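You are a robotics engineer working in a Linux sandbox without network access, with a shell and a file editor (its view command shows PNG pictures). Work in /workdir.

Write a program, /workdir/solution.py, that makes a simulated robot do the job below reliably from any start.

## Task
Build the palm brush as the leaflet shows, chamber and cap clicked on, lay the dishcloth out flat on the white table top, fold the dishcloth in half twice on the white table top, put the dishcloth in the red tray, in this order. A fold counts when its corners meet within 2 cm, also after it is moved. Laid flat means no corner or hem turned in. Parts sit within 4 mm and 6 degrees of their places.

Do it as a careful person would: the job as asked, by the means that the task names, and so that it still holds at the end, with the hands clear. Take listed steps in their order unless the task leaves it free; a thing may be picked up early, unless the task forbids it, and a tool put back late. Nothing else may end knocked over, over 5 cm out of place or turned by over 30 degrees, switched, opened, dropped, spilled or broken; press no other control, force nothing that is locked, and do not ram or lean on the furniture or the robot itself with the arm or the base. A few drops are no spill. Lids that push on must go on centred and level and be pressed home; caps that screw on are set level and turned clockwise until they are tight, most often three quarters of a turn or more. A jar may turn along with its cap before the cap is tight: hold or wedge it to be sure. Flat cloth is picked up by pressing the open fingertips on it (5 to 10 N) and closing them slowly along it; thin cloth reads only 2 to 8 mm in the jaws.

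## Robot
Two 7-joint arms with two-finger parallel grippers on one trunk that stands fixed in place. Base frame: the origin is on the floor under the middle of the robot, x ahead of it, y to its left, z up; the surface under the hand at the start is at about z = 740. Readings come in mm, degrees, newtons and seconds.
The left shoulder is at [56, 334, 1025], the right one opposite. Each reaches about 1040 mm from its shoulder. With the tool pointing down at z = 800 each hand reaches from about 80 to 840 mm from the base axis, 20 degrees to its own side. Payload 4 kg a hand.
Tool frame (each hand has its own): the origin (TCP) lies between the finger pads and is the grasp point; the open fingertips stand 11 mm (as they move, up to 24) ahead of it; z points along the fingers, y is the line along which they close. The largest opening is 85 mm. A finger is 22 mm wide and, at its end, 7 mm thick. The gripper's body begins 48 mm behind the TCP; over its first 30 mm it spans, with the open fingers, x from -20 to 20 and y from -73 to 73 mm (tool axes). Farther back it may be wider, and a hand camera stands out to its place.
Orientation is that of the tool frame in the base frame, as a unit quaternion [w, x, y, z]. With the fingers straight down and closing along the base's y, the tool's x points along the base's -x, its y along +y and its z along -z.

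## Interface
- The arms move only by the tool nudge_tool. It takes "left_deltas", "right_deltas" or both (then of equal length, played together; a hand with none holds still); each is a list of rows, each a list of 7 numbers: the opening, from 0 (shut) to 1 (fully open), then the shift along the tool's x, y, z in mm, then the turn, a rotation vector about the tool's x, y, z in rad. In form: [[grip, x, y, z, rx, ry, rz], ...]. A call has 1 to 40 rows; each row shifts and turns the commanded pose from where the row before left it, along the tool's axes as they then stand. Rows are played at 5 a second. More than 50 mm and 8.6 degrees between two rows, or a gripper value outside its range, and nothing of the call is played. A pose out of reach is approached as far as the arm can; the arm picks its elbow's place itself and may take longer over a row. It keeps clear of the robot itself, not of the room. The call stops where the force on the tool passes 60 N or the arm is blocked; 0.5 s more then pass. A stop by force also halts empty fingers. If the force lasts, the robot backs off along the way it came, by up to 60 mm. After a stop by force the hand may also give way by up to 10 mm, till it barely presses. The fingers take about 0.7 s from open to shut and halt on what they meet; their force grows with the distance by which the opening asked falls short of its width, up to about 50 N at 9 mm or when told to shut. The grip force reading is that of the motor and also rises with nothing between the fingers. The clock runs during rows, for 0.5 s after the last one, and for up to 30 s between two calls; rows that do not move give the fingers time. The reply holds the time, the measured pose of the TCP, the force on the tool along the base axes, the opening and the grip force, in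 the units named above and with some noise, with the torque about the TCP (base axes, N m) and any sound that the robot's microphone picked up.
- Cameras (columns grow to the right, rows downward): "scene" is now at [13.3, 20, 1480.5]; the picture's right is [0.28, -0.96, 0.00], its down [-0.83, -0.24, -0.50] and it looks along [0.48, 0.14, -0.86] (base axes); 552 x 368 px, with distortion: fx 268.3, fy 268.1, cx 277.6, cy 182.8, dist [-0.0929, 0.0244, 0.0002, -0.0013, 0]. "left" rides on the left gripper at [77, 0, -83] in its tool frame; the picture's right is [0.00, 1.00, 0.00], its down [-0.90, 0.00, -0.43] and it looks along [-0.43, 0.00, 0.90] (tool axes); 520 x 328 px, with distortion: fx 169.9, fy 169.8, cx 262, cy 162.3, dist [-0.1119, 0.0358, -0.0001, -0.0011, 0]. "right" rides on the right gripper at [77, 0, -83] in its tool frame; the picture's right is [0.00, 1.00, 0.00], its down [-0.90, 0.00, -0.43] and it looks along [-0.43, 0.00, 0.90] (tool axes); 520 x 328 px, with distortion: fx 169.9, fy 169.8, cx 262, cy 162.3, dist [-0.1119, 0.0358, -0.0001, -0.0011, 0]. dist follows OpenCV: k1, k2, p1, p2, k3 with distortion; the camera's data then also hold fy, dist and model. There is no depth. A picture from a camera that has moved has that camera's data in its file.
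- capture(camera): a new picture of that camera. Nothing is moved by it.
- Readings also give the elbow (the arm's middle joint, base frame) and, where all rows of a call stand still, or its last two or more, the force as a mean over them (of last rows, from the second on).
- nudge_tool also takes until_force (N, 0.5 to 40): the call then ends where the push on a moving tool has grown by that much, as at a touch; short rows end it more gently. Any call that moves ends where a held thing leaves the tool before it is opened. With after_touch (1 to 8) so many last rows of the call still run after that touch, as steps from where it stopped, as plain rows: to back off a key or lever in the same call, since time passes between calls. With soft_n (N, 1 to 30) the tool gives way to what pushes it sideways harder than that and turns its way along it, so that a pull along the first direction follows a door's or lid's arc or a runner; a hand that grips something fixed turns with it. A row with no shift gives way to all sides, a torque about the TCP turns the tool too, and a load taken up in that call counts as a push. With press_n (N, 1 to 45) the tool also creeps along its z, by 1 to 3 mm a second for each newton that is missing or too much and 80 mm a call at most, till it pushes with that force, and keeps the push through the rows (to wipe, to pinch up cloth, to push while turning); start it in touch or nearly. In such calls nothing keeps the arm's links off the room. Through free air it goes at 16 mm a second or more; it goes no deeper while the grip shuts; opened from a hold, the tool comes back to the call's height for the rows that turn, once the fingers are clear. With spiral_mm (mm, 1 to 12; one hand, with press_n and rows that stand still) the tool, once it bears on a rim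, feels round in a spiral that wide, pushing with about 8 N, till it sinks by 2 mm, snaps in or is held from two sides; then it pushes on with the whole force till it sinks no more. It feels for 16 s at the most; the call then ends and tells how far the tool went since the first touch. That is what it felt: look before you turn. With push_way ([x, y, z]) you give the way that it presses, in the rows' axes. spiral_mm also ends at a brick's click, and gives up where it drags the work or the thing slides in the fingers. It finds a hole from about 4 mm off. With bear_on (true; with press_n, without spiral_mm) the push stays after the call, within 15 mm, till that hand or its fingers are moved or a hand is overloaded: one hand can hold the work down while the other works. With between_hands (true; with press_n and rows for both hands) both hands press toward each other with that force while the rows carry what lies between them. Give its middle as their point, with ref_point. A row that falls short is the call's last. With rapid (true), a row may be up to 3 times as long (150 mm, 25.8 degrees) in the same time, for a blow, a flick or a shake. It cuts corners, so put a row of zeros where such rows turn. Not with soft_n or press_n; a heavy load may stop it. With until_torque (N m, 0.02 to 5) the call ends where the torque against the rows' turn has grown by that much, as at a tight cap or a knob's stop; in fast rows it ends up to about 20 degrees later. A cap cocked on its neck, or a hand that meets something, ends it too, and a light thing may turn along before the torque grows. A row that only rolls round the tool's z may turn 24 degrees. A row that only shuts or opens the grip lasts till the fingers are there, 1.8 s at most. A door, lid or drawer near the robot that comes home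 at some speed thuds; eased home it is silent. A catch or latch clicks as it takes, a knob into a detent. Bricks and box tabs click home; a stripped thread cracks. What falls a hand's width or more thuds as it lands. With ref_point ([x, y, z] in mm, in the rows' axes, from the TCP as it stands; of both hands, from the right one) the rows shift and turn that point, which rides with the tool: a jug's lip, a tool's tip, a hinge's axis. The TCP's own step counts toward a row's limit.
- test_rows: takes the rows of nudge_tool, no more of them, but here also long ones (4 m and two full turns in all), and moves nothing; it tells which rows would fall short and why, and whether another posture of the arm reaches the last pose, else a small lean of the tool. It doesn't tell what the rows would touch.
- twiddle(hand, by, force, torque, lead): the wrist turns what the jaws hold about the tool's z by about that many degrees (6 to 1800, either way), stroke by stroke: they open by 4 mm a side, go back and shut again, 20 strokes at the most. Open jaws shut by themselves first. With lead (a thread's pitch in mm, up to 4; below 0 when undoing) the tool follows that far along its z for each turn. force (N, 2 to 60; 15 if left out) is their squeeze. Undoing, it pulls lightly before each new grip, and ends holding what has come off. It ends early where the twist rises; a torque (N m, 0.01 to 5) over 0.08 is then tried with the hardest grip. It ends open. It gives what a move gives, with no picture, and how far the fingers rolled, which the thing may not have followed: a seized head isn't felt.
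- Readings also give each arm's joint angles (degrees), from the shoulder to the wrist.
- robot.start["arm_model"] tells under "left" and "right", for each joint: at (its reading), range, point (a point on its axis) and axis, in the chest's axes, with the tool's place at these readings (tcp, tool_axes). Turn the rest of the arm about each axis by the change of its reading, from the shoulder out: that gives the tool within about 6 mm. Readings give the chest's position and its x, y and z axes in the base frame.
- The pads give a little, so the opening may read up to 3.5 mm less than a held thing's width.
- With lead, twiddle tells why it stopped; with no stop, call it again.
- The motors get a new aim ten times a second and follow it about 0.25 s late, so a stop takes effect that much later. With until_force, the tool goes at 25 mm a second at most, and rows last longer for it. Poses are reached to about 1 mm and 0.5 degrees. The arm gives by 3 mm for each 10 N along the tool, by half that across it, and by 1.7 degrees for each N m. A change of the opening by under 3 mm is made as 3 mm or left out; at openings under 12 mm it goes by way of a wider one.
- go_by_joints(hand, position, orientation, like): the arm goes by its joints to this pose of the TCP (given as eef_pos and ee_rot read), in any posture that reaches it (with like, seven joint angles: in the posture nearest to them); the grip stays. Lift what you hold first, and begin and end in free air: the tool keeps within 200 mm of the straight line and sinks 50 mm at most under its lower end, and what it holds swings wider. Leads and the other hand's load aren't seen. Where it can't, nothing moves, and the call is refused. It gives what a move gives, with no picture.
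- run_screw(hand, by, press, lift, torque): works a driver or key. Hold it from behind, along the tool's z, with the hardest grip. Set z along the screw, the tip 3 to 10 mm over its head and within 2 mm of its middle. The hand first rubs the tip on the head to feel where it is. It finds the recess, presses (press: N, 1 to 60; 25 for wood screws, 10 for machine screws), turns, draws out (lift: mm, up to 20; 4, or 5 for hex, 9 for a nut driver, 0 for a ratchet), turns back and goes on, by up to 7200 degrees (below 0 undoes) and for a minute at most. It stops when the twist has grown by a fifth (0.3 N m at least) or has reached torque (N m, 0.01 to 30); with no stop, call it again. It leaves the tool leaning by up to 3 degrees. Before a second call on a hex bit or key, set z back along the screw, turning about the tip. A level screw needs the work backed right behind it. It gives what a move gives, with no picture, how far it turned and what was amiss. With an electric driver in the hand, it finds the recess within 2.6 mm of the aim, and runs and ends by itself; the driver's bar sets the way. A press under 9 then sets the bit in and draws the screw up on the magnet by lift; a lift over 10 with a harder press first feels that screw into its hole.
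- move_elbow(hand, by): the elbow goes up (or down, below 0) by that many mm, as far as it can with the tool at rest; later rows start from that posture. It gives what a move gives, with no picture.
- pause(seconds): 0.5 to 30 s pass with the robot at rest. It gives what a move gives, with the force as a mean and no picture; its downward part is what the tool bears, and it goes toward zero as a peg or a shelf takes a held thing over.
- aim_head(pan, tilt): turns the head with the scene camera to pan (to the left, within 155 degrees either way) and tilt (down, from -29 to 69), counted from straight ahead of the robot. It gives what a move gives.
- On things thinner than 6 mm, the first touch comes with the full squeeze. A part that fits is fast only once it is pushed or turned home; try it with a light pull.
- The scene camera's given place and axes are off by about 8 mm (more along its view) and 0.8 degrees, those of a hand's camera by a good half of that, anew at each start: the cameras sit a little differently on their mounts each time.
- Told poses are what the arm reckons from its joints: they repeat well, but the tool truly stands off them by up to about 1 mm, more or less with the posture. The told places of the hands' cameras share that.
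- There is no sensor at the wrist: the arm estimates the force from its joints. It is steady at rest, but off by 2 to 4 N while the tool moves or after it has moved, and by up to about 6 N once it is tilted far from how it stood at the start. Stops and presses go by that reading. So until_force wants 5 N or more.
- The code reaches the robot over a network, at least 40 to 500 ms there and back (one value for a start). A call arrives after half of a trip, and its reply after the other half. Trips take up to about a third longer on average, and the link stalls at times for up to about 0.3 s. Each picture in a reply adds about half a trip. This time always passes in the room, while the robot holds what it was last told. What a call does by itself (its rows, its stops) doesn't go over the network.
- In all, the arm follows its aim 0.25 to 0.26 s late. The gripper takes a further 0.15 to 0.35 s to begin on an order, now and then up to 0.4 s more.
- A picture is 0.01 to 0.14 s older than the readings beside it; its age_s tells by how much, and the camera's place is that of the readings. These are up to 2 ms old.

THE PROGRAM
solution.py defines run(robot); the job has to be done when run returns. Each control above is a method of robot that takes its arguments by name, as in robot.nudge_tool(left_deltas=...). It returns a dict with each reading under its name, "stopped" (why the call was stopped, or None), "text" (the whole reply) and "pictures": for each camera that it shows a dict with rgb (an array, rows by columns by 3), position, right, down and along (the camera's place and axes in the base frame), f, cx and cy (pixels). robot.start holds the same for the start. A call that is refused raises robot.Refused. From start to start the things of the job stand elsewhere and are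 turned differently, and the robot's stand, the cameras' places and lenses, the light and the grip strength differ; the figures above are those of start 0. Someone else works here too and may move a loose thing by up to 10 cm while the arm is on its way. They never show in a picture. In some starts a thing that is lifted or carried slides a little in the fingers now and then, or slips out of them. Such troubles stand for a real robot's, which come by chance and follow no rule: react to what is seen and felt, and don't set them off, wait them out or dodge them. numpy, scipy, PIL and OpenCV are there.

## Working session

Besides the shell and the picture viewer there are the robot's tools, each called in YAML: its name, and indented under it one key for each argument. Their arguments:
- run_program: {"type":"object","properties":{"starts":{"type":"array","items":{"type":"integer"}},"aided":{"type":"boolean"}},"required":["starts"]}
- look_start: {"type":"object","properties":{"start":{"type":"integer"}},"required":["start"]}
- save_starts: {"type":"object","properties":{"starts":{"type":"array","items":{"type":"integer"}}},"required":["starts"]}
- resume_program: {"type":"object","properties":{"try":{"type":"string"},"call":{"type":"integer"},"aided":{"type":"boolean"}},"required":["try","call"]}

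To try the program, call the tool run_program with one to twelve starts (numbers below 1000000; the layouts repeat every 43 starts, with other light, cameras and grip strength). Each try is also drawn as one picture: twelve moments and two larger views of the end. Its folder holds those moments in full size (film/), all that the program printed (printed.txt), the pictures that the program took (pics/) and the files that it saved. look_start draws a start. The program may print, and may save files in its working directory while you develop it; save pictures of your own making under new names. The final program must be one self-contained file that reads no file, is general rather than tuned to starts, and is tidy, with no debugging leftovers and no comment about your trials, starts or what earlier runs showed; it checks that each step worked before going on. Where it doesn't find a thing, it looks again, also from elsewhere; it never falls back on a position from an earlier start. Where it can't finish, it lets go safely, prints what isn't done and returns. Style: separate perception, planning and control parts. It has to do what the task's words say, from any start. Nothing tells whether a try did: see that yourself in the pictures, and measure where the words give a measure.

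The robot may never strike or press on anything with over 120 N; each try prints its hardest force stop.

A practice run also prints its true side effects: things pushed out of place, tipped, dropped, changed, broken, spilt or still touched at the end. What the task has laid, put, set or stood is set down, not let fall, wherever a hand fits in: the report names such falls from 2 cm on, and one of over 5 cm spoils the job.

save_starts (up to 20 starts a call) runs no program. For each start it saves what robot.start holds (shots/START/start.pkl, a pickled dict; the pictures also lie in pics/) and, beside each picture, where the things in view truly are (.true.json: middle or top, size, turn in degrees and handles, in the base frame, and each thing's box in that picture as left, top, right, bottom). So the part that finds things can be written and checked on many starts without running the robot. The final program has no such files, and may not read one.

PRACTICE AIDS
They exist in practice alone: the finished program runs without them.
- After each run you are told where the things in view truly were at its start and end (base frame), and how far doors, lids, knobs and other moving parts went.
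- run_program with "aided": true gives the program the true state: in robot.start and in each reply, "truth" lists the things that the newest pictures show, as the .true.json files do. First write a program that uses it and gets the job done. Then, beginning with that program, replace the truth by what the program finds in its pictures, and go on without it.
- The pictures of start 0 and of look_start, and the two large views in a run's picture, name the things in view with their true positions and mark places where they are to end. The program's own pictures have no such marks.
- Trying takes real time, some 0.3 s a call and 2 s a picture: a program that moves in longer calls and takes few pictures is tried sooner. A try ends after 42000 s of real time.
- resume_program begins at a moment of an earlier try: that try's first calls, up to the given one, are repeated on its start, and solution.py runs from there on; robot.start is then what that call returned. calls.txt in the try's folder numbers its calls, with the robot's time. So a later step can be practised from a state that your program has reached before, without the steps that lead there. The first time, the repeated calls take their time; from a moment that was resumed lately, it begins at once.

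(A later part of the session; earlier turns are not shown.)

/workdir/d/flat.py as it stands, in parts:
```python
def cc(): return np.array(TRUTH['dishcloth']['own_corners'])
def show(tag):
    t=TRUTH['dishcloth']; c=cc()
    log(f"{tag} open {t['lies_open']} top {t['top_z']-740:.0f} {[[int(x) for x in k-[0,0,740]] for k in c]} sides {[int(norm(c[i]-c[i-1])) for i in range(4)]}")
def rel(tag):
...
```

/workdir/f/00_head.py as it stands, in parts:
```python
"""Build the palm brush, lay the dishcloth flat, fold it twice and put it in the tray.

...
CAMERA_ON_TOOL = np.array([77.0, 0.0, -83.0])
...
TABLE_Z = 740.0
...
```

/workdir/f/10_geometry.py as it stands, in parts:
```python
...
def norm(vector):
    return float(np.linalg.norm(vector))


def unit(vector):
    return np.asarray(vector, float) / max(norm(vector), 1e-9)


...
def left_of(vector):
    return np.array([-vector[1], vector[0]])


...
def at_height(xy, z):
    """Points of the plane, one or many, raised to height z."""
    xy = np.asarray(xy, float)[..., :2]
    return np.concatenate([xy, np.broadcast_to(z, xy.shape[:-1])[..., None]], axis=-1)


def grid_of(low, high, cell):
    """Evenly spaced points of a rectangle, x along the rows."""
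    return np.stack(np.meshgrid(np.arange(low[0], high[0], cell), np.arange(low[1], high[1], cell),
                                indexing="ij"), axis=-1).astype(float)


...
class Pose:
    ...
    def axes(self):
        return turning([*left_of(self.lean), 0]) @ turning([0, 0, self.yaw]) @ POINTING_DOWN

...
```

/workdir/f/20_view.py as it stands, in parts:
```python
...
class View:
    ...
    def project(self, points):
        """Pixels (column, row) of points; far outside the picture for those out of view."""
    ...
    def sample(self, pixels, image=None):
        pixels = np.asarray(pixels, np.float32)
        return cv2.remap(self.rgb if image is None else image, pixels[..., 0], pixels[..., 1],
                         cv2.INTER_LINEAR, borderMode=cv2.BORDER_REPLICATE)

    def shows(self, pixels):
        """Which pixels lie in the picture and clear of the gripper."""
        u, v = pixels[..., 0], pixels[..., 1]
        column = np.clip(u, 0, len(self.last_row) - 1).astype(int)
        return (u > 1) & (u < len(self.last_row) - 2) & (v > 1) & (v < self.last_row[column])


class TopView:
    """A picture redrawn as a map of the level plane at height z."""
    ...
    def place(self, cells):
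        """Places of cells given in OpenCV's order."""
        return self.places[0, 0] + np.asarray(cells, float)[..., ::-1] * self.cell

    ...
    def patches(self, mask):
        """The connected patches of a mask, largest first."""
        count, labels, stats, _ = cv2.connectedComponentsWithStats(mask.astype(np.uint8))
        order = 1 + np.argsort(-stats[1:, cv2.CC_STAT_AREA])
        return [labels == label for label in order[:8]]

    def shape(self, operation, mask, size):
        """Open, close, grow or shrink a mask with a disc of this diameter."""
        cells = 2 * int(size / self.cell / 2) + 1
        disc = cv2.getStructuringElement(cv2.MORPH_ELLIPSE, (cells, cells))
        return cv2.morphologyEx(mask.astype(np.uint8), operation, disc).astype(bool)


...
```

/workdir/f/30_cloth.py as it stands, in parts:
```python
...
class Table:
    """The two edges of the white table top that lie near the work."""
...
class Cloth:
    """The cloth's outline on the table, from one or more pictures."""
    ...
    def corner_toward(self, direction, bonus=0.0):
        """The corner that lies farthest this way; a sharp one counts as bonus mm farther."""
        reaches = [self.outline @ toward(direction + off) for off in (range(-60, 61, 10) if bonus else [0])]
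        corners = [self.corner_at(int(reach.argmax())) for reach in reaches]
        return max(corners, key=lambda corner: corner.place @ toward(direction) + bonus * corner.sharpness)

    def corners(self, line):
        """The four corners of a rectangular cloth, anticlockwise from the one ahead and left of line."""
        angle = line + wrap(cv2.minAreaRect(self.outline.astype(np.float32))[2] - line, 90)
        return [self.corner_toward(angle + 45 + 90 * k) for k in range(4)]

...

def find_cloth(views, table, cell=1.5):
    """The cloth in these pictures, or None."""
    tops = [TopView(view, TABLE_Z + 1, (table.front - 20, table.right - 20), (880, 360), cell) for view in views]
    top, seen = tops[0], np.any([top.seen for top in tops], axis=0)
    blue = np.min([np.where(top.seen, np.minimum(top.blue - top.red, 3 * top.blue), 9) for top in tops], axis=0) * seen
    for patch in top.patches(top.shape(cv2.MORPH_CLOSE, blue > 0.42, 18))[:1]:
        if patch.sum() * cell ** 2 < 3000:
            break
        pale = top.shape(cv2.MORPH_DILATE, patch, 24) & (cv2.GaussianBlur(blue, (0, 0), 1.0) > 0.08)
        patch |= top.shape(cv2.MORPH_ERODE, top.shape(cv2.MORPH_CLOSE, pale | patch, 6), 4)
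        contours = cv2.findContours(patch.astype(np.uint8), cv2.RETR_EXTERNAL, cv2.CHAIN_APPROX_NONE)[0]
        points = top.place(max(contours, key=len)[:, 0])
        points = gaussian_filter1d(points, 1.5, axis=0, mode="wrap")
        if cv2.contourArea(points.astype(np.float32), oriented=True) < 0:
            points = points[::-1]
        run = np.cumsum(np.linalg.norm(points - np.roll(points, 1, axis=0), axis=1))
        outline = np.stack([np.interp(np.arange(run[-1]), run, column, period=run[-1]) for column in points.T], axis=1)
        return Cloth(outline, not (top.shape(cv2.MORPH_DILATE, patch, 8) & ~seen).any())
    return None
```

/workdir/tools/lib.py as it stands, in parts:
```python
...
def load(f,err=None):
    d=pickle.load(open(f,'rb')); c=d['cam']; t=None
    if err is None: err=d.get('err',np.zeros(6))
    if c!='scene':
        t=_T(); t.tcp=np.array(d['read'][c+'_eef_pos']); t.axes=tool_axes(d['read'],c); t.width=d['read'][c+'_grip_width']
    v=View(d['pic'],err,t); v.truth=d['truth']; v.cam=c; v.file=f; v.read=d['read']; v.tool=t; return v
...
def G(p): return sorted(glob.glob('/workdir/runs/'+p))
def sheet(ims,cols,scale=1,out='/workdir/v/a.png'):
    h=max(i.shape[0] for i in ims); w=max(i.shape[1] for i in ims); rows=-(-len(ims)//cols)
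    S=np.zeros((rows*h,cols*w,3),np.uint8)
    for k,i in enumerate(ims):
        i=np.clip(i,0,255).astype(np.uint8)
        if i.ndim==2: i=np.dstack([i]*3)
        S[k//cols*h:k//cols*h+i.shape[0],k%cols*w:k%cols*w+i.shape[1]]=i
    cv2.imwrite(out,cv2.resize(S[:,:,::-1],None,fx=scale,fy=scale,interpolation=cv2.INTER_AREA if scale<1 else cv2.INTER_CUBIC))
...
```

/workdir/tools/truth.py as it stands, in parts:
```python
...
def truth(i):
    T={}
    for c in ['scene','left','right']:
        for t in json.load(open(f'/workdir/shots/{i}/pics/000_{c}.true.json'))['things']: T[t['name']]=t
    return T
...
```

```bash
cd /workdir; for s in 16 29 25 36; do echo == $s; grep -v "span" runs/063_start$s/log.txt | cut -c1-190; done; grep span runs/063_start29/log.txt | awk '{printf "%s:%s ",$5,$7}'; echo;  grep span runs/063_start25/log.txt | awk '{printf "%s:%s ",$5,$7}'; echo;  grep span runs/063_start16/log.txt | awk '{printf "%s:%s ",$5,$7}'
```

```text
== 16
55 c25 v13 Table(front=210.0, right=-495.0)
55 c25 v13 heap open 0.34 top 63 [[555, -193, 1], [529, -290, 1], [643, -319, 1], [662, -128, 1]] sides [125, 100, 117, 191]
55 c25 v13 goal [ 492. -220.]
73 c32 v15 survey open 0.46 top 46 [[420, -152, 1], [426, -290, 1], [565, -371, 1], [592, -124, 2]] sides [174, 138, 160, 248]
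86 c36 v15 pinch | l c3 [ 0  0 -1] w2.0 f39 lean2 | r c2 [-1  0  0] w1.6 f39 lean2
108 c46 v15 lay_down | l c3 [ 11   9 -39] w35.2 f0 lean0 | r c2 [ 17  -9 -28] w34.8 f0 lean0
121 c52 v15 iron | l c3 [ 40  18 -40] w47.6 f0 lean1 | r c2 [ 38 -12 -36] w48.4 f0 lean0
124 c55 v17 survey open 0.99 top 10 [[374, -58, 1], [373, -353, 1], [665, -361, 6], [666, -72, 1]] sides [292, 295, 292, 289]
146 c61 v17 pinch | l c0 [-4 -2 -1] w2.0 f26 lean4 | r c1 [ 0 -2  0] w2.3 f34 lean3
166 c69 v17 lay_down | l c0 [-24   3 -38] w34.8 f0 lean1 | r c1 [-11  -8 -39] w35.2 f0 lean0
178 c75 v17 iron | l c0 [-40   5 -41] w48.4 f0 lean1 | r c1 [-33 -16 -42] w48.0 f0 lean0
181 c78 v19 survey open 0.91 top 24 [[315, -79, 1], [322, -370, 1], [607, -350, 13], [556, -79, 9]] sides [241, 291, 285, 275]
208 c86 v19 pinch | l c3 [-7 12  9] w2.3 f38 lean3 | r c2 [ 2  3 15] w1.6 f39 lean2
226 c93 v19 lay_down | l c3 [ -9  13 -33] w35.6 f0 lean0 | r c2 [ 21 -11 -28] w34.8 f0 lean0
239 c99 v19 iron | l c3 [ 27  28 -32] w48.0 f0 lean1 | r c2 [ 58   6 -38] w48.0 f0 lean1
242 c102 v21 survey open 0.9 top 19 [[430, -26, 1], [393, -314, 1], [684, -345, 3], [653, -61, 8]] sides [225, 290, 292, 285]
== 29
51 c25 v13 Table(front=207.0, right=-543.0)
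51 c25 v13 heap open 0.29 top 57 [[470, -266, 1], [529, -352, 1], [639, -289, 5], [550, -158, 1]] sides [134, 104, 126, 158]
51 c25 v13 goal [ 492. -220.]
66 c32 v15 survey open 0.34 top 54 [[433, -275, 1], [527, -327, 1], [632, -233, 1], [489, -108, 1]] sides [176, 107, 140, 189]
66 c32 v15 TROUBLE there is no room for the hands
70 c36 v17 survey open 0.34 top 54 [[433, -275, 1], [527, -327, 1], [632, -233, 1], [489, -108, 1]] sides [176, 107, 140, 189]
90 c42 v17 pinch | l c3 [-6 -1 -2] w1.9 f26 lean3 | r c0 [-30   5  -5] w2.4 f28 lean3
110 c51 v17 lay_down | l c3 [ -9 -12 -35] w34.8 f0 lean1 | r c0 [ 15  47 -36] w35.3 f0 lean1
121 c57 v17 iron | l c3 [-21   5 -41] w48.0 f0 lean0 | r c0 [  5  40 -42] w48.5 f0 lean0
124 c60 v19 survey open 0.89 top 20 [[359, -289, 1], [610, -407, 1], [626, -112, 1], [334, -104, 1]] sides [186, 277, 295, 292]
142 c66 v19 pinch | l c2 [ 4 -4 -2] w1.7 f26 lean3 | r c1 [-1 -2  6] w1.9 f41 lean2
161 c74 v19 lay_down | l c2 [ 11   3 -35] w34.8 f0 lean1 | r c1 [ 12   2 -40] w34.8 f0 lean1
173 c80 v19 iron | l c2 [ 33  20 -38] w47.5 f0 lean1 | r c1 [ 41  -2 -39] w47.5 f0 lean1
176 c83 v21 survey open 1.0 top 8 [[375, -370, 1], [667, -357, 1], [660, -65, 1], [364, -79, 1]] sides [291, 292, 292, 296]
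== 25
47 c25 v13 Table(front=204.0, right=-561.0)
47 c25 v13 heap open 0.28 top 58 [[509, -242, 1], [536, -343, 6], [641, -319, 1], [569, -166, 1]] sides [96, 104, 107, 169]
47 c25 v13 goal [ 492. -235.]
62 c32 v15 survey open 0.33 top 56 [[436, -228, 1], [485, -326, 5], [581, -288, 2], [506, -108, 1]] sides [138, 109, 103, 195]
76 c36 v15 pinch | l c3 [6 2 4] w1.9 f44 lean3 | r c2 [10 10 12] w2.4 f43 lean2
99 c50 v15 lay_down | l c3 [ 16   2 -39] w35.3 f0 lean0 | r c2 [ 31 -14 -24] w35.5 f0 lean0
110 c56 v15 iron | l c3 [ 40  10 -41] w48.0 f0 lean0 | r c2 [ 55 -22 -39] w47.5 f0 lean1
113 c59 v17 survey open 0.99 top 9 [[373, -103, 1], [390, -398, 1], [681, -385, 1], [667, -95, 1]] sides [294, 295, 291, 290]
132 c65 v17 pinch | l c0 [0 2 0] w1.7 f44 lean3 | r c1 [-8  8 -1] w1.9 f44 lean3
153 c73 v17 lay_down | l c0 [-17  -1 -35] w34.8 f0 lean2 | r c1 [-20  10 -38] w35.3 f0 lean1
164 c79 v17 iron | l c0 [-44  21 -42] w48.5 f0 lean0 | r c1 [-35   5 -42] w48.5 f0 lean0
168 c82 v19 survey open 1.0 top 12 [[311, -78, 1], [320, -365, 1], [612, -365, 1], [601, -78, 1]] sides [290, 287, 292, 287]
185 c88 v19 pinch | l c3 [ 2 -2  5] w1.9 f44 lean2 | r c2 [ 5  5 17] w1.7 f43 lean3
202 c95 v19 lay_down | l c3 [ 12   8 -40] w35.3 f0 lean0 | r c2 [ 24  -6 -28] w34.8 f0 lean0
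213 c101 v19 iron | l c3 [ 30  23 -37] w48.5 f0 lean0 | r c2 [ 40  -9 -34] w47.5 f0 lean1
216 c104 v21 survey open 1.0 top 8 [[364, -86, 1], [371, -374, 1], [666, -374, 5], [657, -81, 1]] sides [293, 288, 295, 293]
== 36
49 c25 v13 Table(front=204.0, right=-558.0)
49 c25 v13 heap open 0.39 top 60 [[531, -246, 1], [541, -351, 1], [665, -371, 1], [682, -178, 1]] sides [165, 105, 125, 193]
49 c25 v13 goal [ 492. -280.]
64 c32 v15 survey open 0.5 top 47 [[452, -233, 7], [436, -336, 1], [536, -448, 1], [606, -180, 1]] sides [162, 104, 150, 276]
75 c36 v15 pinch | l c3 [-4  3  0] w2.1 f49 lean7 | r c2 [-2  0  1] w1.6 f49 lean2
93 c44 v15 lay_down | l c3 [  7  17 -40] w35.2 f0 lean4 | r c2 [ 21  17 -33] w35.2 f0 lean0
104 c50 v15 iron | l c3 [ 31  44 -40] w48.3 f0 lean4 | r c2 [ 27  33 -34] w48.8 f0 lean0
107 c53 v17 survey open 0.98 top 10 [[364, -94, 1], [366, -386, 1], [656, -385, 9], [657, -98, 1]] sides [293, 292, 290, 287]
107 c53 v17 TROUBLE there is no room for the hands
110 c57 v19 survey open 0.98 top 10 [[364, -94, 1], [366, -386, 1], [656, -385, 9], [657, -98, 1]] sides [293, 292, 290, 287]
126 c61 v19 pinch | l c3 [-4  7 -1] w2.1 f49 lean6 | r c2 [-1 -1  5] w1.6 f49 lean2
143 c68 v19 lay_down | l c3 [ 19   8 -39] w34.7 f0 lean5 | r c2 [ 18  -9 -21] w34.7 f0 lean0
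154 c74 v19 iron | l c3 [ 37  10 -42] w48.3 f0 lean5 | r c2 [ 47 -15 -36] w47.6 f0 lean1
162 c77 v21 survey open 0.99 top 9 [[368, -140, 1], [383, -434, 1], [673, -425, 6], [663, -138, 1]] sides [295, 294, 290, 287]
198:1.2 206:1.5 214:3.5 222:8.2 258:0.9 266:3.4 272:7.5 
198:0.9 206:0.3 214:0.8 222:-0.4 230:-0.4 238:-0.3 246:0.2 254:2.1 262:5.0 258:0.3 266:3.0 272:7.1 258:0.7 266:5.7 
231:0.4 239:0.3 247:0.8 255:2.6 263:5.6 258:0.2 266:1.9 272:5.2 257:1.8 265:6.2 
```

```bash
cd /workdir && cat >> tools/lib.py <<'E'
def surveys(d):
    """pairs of consecutive left/right views with the cloth, of a run folder"""
    out=[]
    for f in sorted(glob.glob(d+'/v*_left.pkl')):
        n=int(f[-12:-9]); g=f[:-12]+'%03d_right.pkl'%(n+1)
        import os
        if os.path.exists(g): out.append((f,g))
    return out
def cloth_picture(pair,r=200,cell=1.25,draw=None,c=None):
    vs=[load(f) for f in pair]; t=vs[1].truth['dishcloth']; c=np.array(t['centre'][:2]) if c is None else c
    g=grid_of(c-r,c+r,cell)[::-1,::-1]; acc=0; ws=0
    for v in vs:
        px=v.project(at_height(g,741.)); w=v.shows(px)*np.exp(-np.linalg.norm(g-v.position[:2],axis=-1)/15)+1e-30
        acc=acc+v.sample(px)*w[...,None]; ws=ws+w
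    im=np.ascontiguousarray(np.clip(acc/ws[...,None],0,255).astype(np.uint8))
    P=lambda p:(int(round((c[1]+r-p[1])/cell-1)),int(round((c[0]+r-p[0])/cell-1)))
    for k,p in enumerate(t['own_corners']):
        cv2.circle(im,P(p),2,(255,0,0),-1); cv2.putText(im,str(k),(P(p)[0]+4,P(p)[1]),0,.4,(255,0,0))
    cv2.putText(im,pair[0].split('/')[-2]+' '+pair[0][-13:-9]+' %.2f'%t['lies_open'],(3,12),0,.4,(0,0,0))
    if draw: draw(im,P,vs)
    return im
def outline_draw(im,P,vs):
    c=find_cloth(vs,Table(215,-640))
    if c is None: return
    for p in c.outline[::4]: cv2.circle(im,P(p),0,(255,255,0),-1)
    for a in (45,135,225,315):
        k=c.corner_toward(a,45); cv2.line(im,P(k.place),P(k.place+k.outward*(6+20*k.sharpness)),(0,255,0),1)
E
python - <<'E'
exec(open('/workdir/tools/lib.py').read())
ims=[]
for d in G('063_*'):
    s=surveys(d); print(d,len(s)); ims+=[cloth_picture(p,draw=outline_draw) for p in s[-4:]]
sheet(ims,4)
E
```

```text
/workdir/runs/063_start16 4
/workdir/runs/063_start25 4
/workdir/runs/063_start29 4
/workdir/runs/063_start36 4
```

View /workdir/v/a.png

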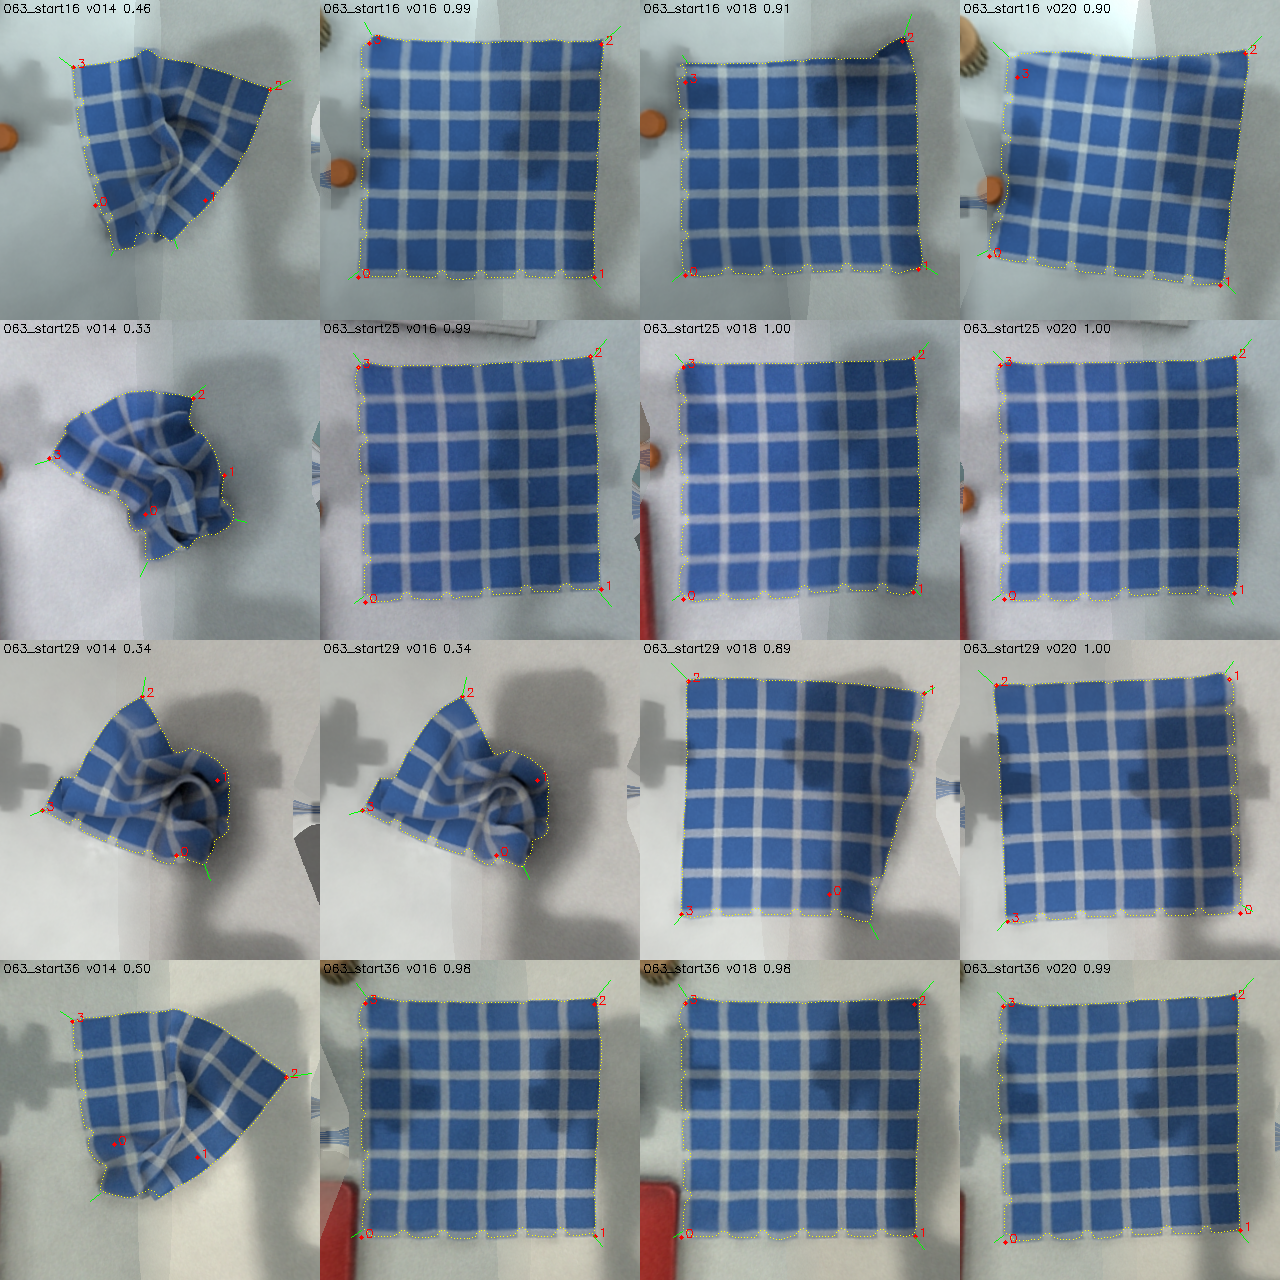

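```bash
cd /workdir && python - <<'E'
exec(open('/workdir/tools/lib.py').read())
ims=[]
for d in G('063_*'):
    p=surveys(d)[-1] if '16' not in d[-3:] else surveys(d)[-3]
    vs=[load(f) for f in p]; c=np.array(vs[1].truth['dishcloth']['centre'][:2])
    tops=[TopView(v,741,c-200,c+200,1.25) for v in vs]
    b=np.min([np.where(t.seen,t.blue-t.red,9) for t in tops],axis=0)
    ims.append((np.clip((b+0.1)/0.5,0,1)*255)[::-1,::-1])
    cs=np.array(vs[1].truth['dishcloth']['own_corners'])[:,:2]
    for a,bb,v in((0,3,vs[0]),(0,1,vs[0]),(0,1,vs[1]),(2,3,vs[0]),(1,2,vs[1])):
        A,B=cs[a],cs[bb]; n=left_of(unit(B-A)); n*=np.sign(n@(A-cs.mean(0)))
        P=np.linspace(A,B,50)[5:-5,None]+np.arange(-14,10,2)[None,:,None]*n
        px=v.project(at_height(P,741.)); ok=v.shows(px).all(1)
        if ok.sum()>4:
            T=v.sample(px,v.tints)[ok]; print(d[-2:],a,bb,v.cam[0],np.median(T[...,1]-T[...,0],0))
sheet(ims,4)
E
```

```text
16 0 3 l [0.93 0.91 0.82 0.55 0.32 0.23 0.2  0.18 0.12 0.07 0.02 0.  ]
16 0 1 l [0.95 0.92 0.7  0.39 0.25 0.21 0.2  0.14 0.06 0.02 0.01 0.01]
16 0 1 r [ 0.92  0.79  0.44  0.24  0.2   0.19  0.18  0.13  0.06  0.01 -0.   -0.01]
16 2 3 l [0.86 0.86 0.85 0.85 0.85 0.84 0.84 0.72 0.37 0.12 0.02 0.  ]
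16 1 2 r [ 0.92  0.92  0.92  0.92  0.91  0.78  0.44  0.19  0.04 -0.01 -0.02 -0.02]
25 0 3 l [0.9  0.86 0.71 0.49 0.31 0.23 0.2  0.17 0.13 0.07 0.03 0.01]
25 0 1 l [0.9  0.9  0.8  0.57 0.37 0.25 0.21 0.2  0.16 0.09 0.04 0.02]
25 0 1 r [ 0.91  0.74  0.4   0.24  0.19  0.18  0.16  0.08  0.01 -0.01 -0.02 -0.02]
25 2 3 l [0.86 0.86 0.85 0.84 0.82 0.72 0.39 0.17 0.05 0.01 0.   0.  ]
25 1 2 r [0.95 0.93 0.91 0.92 0.93 0.93 0.92 0.89 0.72 0.36 0.11 0.02]
29 0 3 l [0.89 0.7  0.38 0.22 0.19 0.18 0.16 0.09 0.03 0.01 0.   0.  ]
29 0 1 r [0.9  0.89 0.82 0.58 0.35 0.24 0.2  0.18 0.15 0.09 0.03 0.01]
29 2 3 l [0.92 0.92 0.92 0.92 0.92 0.92 0.77 0.4  0.13 0.03 0.   0.  ]
29 1 2 r [ 0.83  0.83  0.82  0.81  0.81  0.79  0.77  0.6   0.26  0.08  0.01 -0.  ]
36 0 3 l [0.92 0.9  0.83 0.65 0.45 0.29 0.21 0.18 0.16 0.12 0.07 0.04]
36 0 1 l [ 0.88  0.8   0.61  0.36  0.22  0.18  0.17  0.11  0.04  0.01 -0.01 -0.01]
36 0 1 r [ 0.9   0.84  0.52  0.25  0.18  0.17  0.17  0.13  0.05 -0.   -0.02 -0.02]
36 2 3 l [0.88 0.87 0.87 0.86 0.86 0.77 0.51 0.2  0.06 0.02 0.01 0.01]
36 1 2 r [0.95 0.96 0.96 0.97 0.96 0.92 0.73 0.36 0.16 0.07 0.04 0.04]
```

View /workdir/v/a.png

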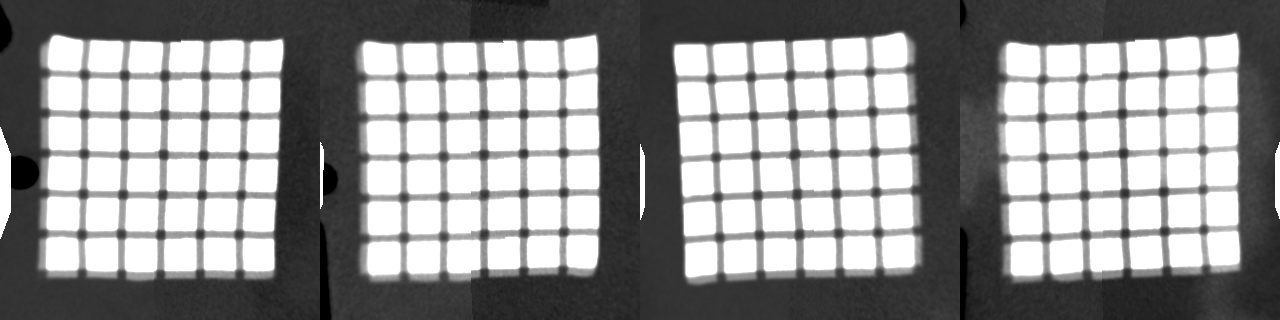

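```bash
cd /workdir && python - <<'E'
exec(open('/workdir/tools/lib.py').read())
for d in G('063_*'):
    print(d[-7:])
    for p in surveys(d):
        out=''
        for f in p:
            D=pickle.load(open(f,'rb')); v=load(f); c=v.cam
            pred=v.tool.tcp+v.tool.axes@CAMERA_ON_TOOL
            out+=f" {c[0]} {(v.told_position-pred).round(1)} age {D['pic'].get('age_s')}"
            cs=np.array(v.truth['dishcloth']['own_corners'])
            k=find_cloth([v],Table(215,-640))
        print(out)
    print(load(p[0]).cam,pickle.load(open(p[0],'rb'))['err'],pickle.load(open(p[1],'rb'))['err'])
    for f in sorted(glob.glob(d+'/v0*_left.pkl')+glob.glob(d+'/v0*_right.pkl'))[:8]:
        v=load(f); print((v.told_position-v.tool.tcp-v.tool.axes@CAMERA_ON_TOOL).round(1),end='')
    print()
E
```

```text
start16
 l [-0.6  0.4  0.3] age 0.041 r [0.1 0.3 0.2] age 0.035
 l [-0.3  0.5  0.2] age 0.02 r [0.4 0.7 0. ] age 0.024
 l [-1.1  0.5  0.2] age 0.028 r [-0.2  0.3  0.2] age 0.039
 l [-0.2  0.4 -0.2] age 0.036 r [0.6 0.  0.2] age 0.027
left [-0.05  1.5   3.33 -0.22  0.3   0.16] [ 1.03 -1.96  4.74 -0.43  0.15  0.06]
[-0.5  1.1  0.3][-0.7  0.5  0.7][-1.1 -0.1  0.7][-0.3 -0.2  0.2][ 0.5  0.5 -0. ][ 0.1  0.7 -0.2][ 0.5  0.9 -0. ][ 0.3  0.5 -0.1]
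start25
 l [-0.5  1.   0.4] age 0.045 r [0.3 0.9 0.3] age 0.053
 l [-0.5  0.6  0.8] age 0.044 r [ 0.6  0.7 -0.3] age 0.052
 l [-1.   0.5  0.7] age 0.041 r [0.2 0.9 0.1] age 0.049
 l [-0.9  0.8  0.2] age 0.031 r [ 0.5  0.8 -0.1] age 0.039
left [ 1.17 -0.95 -6.8  -0.28  0.22  0.  ] [-2.08  0.2   2.94 -0.5   0.73  0.14]
[-0.2  0.8  0.7][-0.7  0.8  0.7][-1.1  0.5  0.4][-0.8  0.6  0.6][0.3 0.8 0.1][ 0.4  0.9 -0.1][ 0.4  1.1 -0.1][0.6 1.  0.1]
start29
 l [-0.9 -0.3  0.4] age 0.047 r [-0.2  0.3  0.1] age 0.039
 l [-1.2  0.2  0.5] age 0.045 r [ 0.   0.7 -0. ] age 0.026
 l [-1.1 -0.1  0.8] age 0.019 r [-0.6  0.4  0.1] age 0.02
 l [-0.5  0.1  0.7] age 0.044 r [-0.1  0.4  0. ] age 0.035
left [-2.43  4.   -1.24 -0.1   0.1   0.  ] [ 3.18 -1.15  2.23 -0.38  0.33  0.08]
[-0.4 -0.   0.4][-0.9  0.1  0.4][-0.6 -0.1  0.5][-0.8  0.3  0. ][ 0.1  0.7 -0.3][-0.2  0.4  0.1][-0.3  0.8 -0.2][ 0.   0.7 -0.1]
start36
 l [0.6 0.6 0.2] age 0.038 r [ 0.9 -0.3 -0.3] age 0.048
 l [0.7 0.8 0.1] age 0.023 r [ 0.9 -0.6  0.1] age 0.023
 l [0.4 0.9 0.2] age 0.022 r [ 0.7 -0.4 -0.2] age 0.032
 l [0.7 0.7 0.6] age 0.049 r [ 0.6 -0.7  0.6] age 0.035
left [-2.88 -2.43 -4.08 -0.28 -0.01 -0.1 ] [-2.38  0.82  0.07 -0.35  0.15  0.08]
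[0.8 0.7 0.4][0.4 1.1 0.5][0.2 0.8 0.7][0.6 0.5 0.5][ 1.2 -0.3  0.2][ 0.8 -0.8  0.1][ 0.8 -0.2 -0.1][ 0.5 -0.2  0.1]
```

```bash
cd /workdir && python - <<'E'
s=open('f/30_cloth.py').read()
a=s.index('def find_cloth')
s=s[:a]+'''def find_cloth(views, table, cell=1.5):
    """The cloth in these pictures, or None. It is deep blue with pale stripes, also along two hems."""
    tops = [TopView(view, TABLE_Z + 1, (table.front - 20, table.right - 20), (880, 360), cell) for view in views]
    top, seen = tops[0], np.any([top.seen for top in tops], axis=0)
    blue = np.min([np.where(top.seen, np.minimum(top.blue - top.red, 3.5 * top.blue), 9) for top in tops], axis=0) * seen
    for patch in top.patches(top.shape(cv2.MORPH_CLOSE, blue > 0.45, 20))[:1]:
        if patch.sum() * cell ** 2 < 3000:
            break
        near = top.shape(cv2.MORPH_DILATE, patch, 26)
        around = (top.shape(cv2.MORPH_DILATE, patch, 60) & ~near & seen & (np.abs(blue) < 0.13)).astype(np.float32)
        bare = cv2.GaussianBlur(blue * around, (0, 0), 20 / cell) / (cv2.GaussianBlur(around, (0, 0), 20 / cell) + 1e-4)
        blurred = cv2.dilate(blue, np.ones((3, 3))) - cv2.erode(blue, np.ones((3, 3))) > 0.15 * cell
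        pale = top.shape(cv2.MORPH_OPEN, near & (cv2.GaussianBlur(blue, (0, 0), 0.8) - bare > 0.1), 4)
        hems = top.shape(cv2.MORPH_OPEN, top.shape(cv2.MORPH_CLOSE, pale, 30) & ~patch, 6)
        patch = top.shape(cv2.MORPH_CLOSE, patch | hems, 22)
        return Cloth(top.outline(patch), not (top.shape(cv2.MORPH_DILATE, patch, 8) & ~seen).any())
    return None
'''
s=s.replace("        blurred = cv2.dilate(blue, np.ones((3, 3))) - cv2.erode(blue, np.ones((3, 3))) > 0.15 * cell\n","")
open('f/30_cloth.py','w').write(s)
s=open('f/20_view.py').read()
s=s.replace('''    def shape(self, operation''','''    def outline(self, patch):
        """The outer edge of a patch, anticlockwise, a point each millimetre."""
        fine = cv2.resize(cv2.GaussianBlur(patch.astype(np.float32), (0, 0), 0.8), None, fx=3, fy=3) > 0.45
        contours = cv2.findContours(fine.astype(np.uint8), cv2.RETR_EXTERNAL, cv2.CHAIN_APPROX_NONE)[0]
        points = gaussian_filter1d(self.place((max(contours, key=len)[:, 0] - 1) / 3), 3, axis=0, mode="wrap")
        if cv2.contourArea(points.astype(np.float32), oriented=True) < 0:
            points = points[::-1]
        run = np.cumsum(np.linalg.norm(points - np.roll(points, 1, axis=0), axis=1))
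        return np.stack([np.interp(np.arange(run[-1]), run, axis, period=run[-1]) for axis in points.T], axis=1)

    def shape(self, operation''')
open('f/20_view.py','w').write(s)
E
python - <<'E'
exec(open('/workdir/tools/lib.py').read())
ims=[]
for d in G('063_*'):
    for p in surveys(d):
        vs=[load(f) for f in p]; t=vs[1].truth['dishcloth']; c=find_cloth(vs,Table(215,-640)); cs=np.array(t['own_corners'])
        if t['lies_open']<.85: continue
        out=''
        for k in c.corners(0):
            i=np.argmin(np.linalg.norm(cs[:,:2]-k.place,axis=1)); out+=f" c{i} {(k.place-cs[i,:2]).round().astype(int)} z{cs[i,2]-741:.0f} s{k.sharpness:.1f}"
        print(d[-2:],t['lies_open'],'%.3f'%(c.area/296**2),out)
    ims+=[cloth_picture(p,draw=outline_draw) for p in surveys(d)[0:4:3]]
sheet(ims,4)
E
```

```text
16 0.99 0.994  c3 [ 1 11] z0 s0.2 c0 [7 0] z0 s0.5 c1 [-2  1] z0 s1.0 c2 [ 4 -1] z5 s1.0
16 0.91 0.903  c3 [24  6] z8 s1.0 c0 [4 5] z0 s0.8 c1 [ 4 -4] z0 s0.6 c2 [ 7 -3] z12 s0.9
16 0.9 0.913  c3 [27 14] z7 s0.9 c0 [6 3] z0 s0.6 c1 [1 0] z0 s0.7 c2 [ 2 -4] z2 s1.0
25 0.99 0.977  c3 [-1  6] z0 s0.2 c0 [8 2] z0 s0.4 c1 [-2  2] z0 s1.0 c2 [-1  1] z0 s1.0
25 1.0 0.982  c3 [-2 10] z0 s0.4 c0 [5 6] z0 s0.4 c1 [-4  0] z0 s0.7 c2 [-1 -2] z0 s1.0
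25 1.0 0.991  c3 [2 5] z0 s0.5 c0 [6 5] z0 s0.4 c1 [-3  1] z0 s0.8 c2 [ 2 -3] z4 s1.0
29 0.89 0.898  c2 [1 2] z0 s0.9 c3 [-5 -1] z0 s0.8 c0 [-35 -49] z0 s0.8 c1 [-1 -1] z0 s0.9
29 1.0 0.990  c2 [0 1] z0 s1.0 c3 [-3  0] z0 s0.7 c0 [ 7 -1] z0 s0.6 c1 [ 2 -4] z0 s0.2
36 0.98 0.986  c3 [3 6] z0 s0.1 c0 [7 2] z0 s0.5 c1 [-1  1] z0 s1.0 c2 [ 7 -3] z8 s1.0
36 0.98 0.985  c3 [0 6] z0 s0.2 c0 [7 2] z0 s0.5 c1 [-1 -1] z0 s1.0 c2 [ 6 -4] z8 s1.0
36 0.99 0.988  c3 [1 4] z0 s0.6 c0 [7 2] z0 s0.4 c1 [-2  0] z0 s1.0 c2 [ 4 -6] z5 s1.0
```

View /workdir/v/a.png

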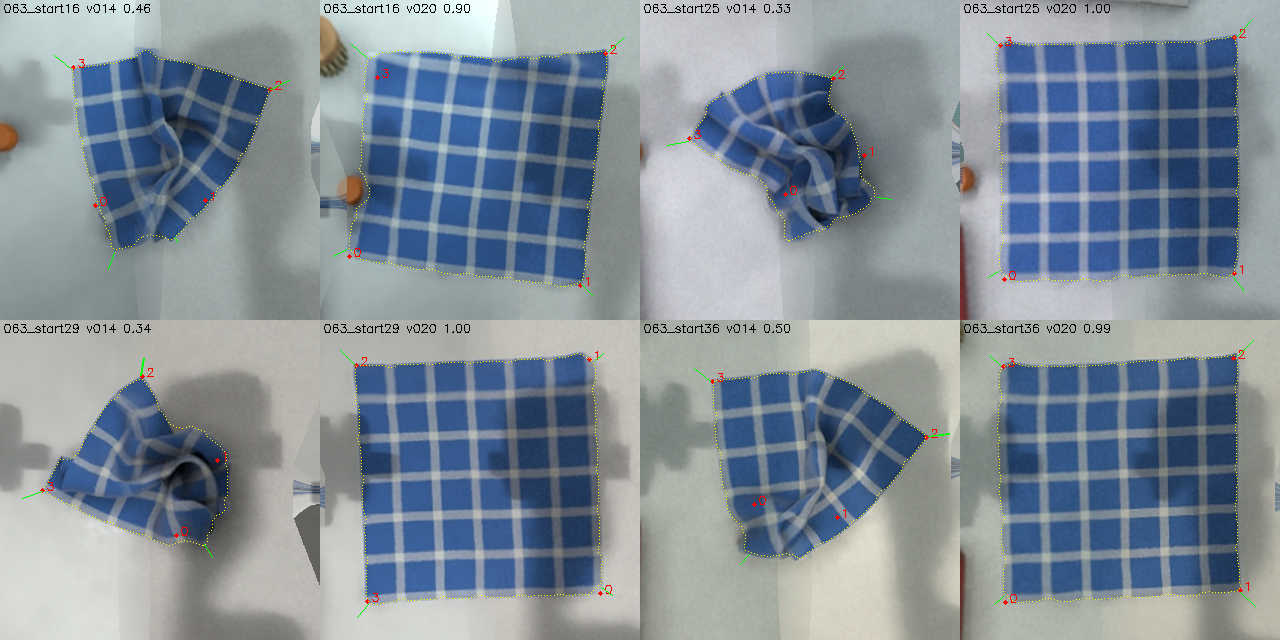

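```bash
cd /workdir && python - <<'E'
exec(open('/workdir/tools/lib.py').read())
ims=[]
for d,i in (('063_start16',1),('063_start25',1),('063_start25',2),('063_start25',3),('063_start29',3),('063_start36',1),('063_start36',3)):
    p=surveys('runs/'+d)[i]; t=load(p[1]).truth['dishcloth']; cs=np.array(t['own_corners'])
    order=np.argsort(cs[:,0])
    for k in (order[2:] if not(d[-2:]=='25' and i==2) else order[:2]):
        ims.append(cloth_picture(p,r=45,cell=0.45,c=cs[k,:2]))
sheet(ims,7)
E
```

```text
(no output)
```

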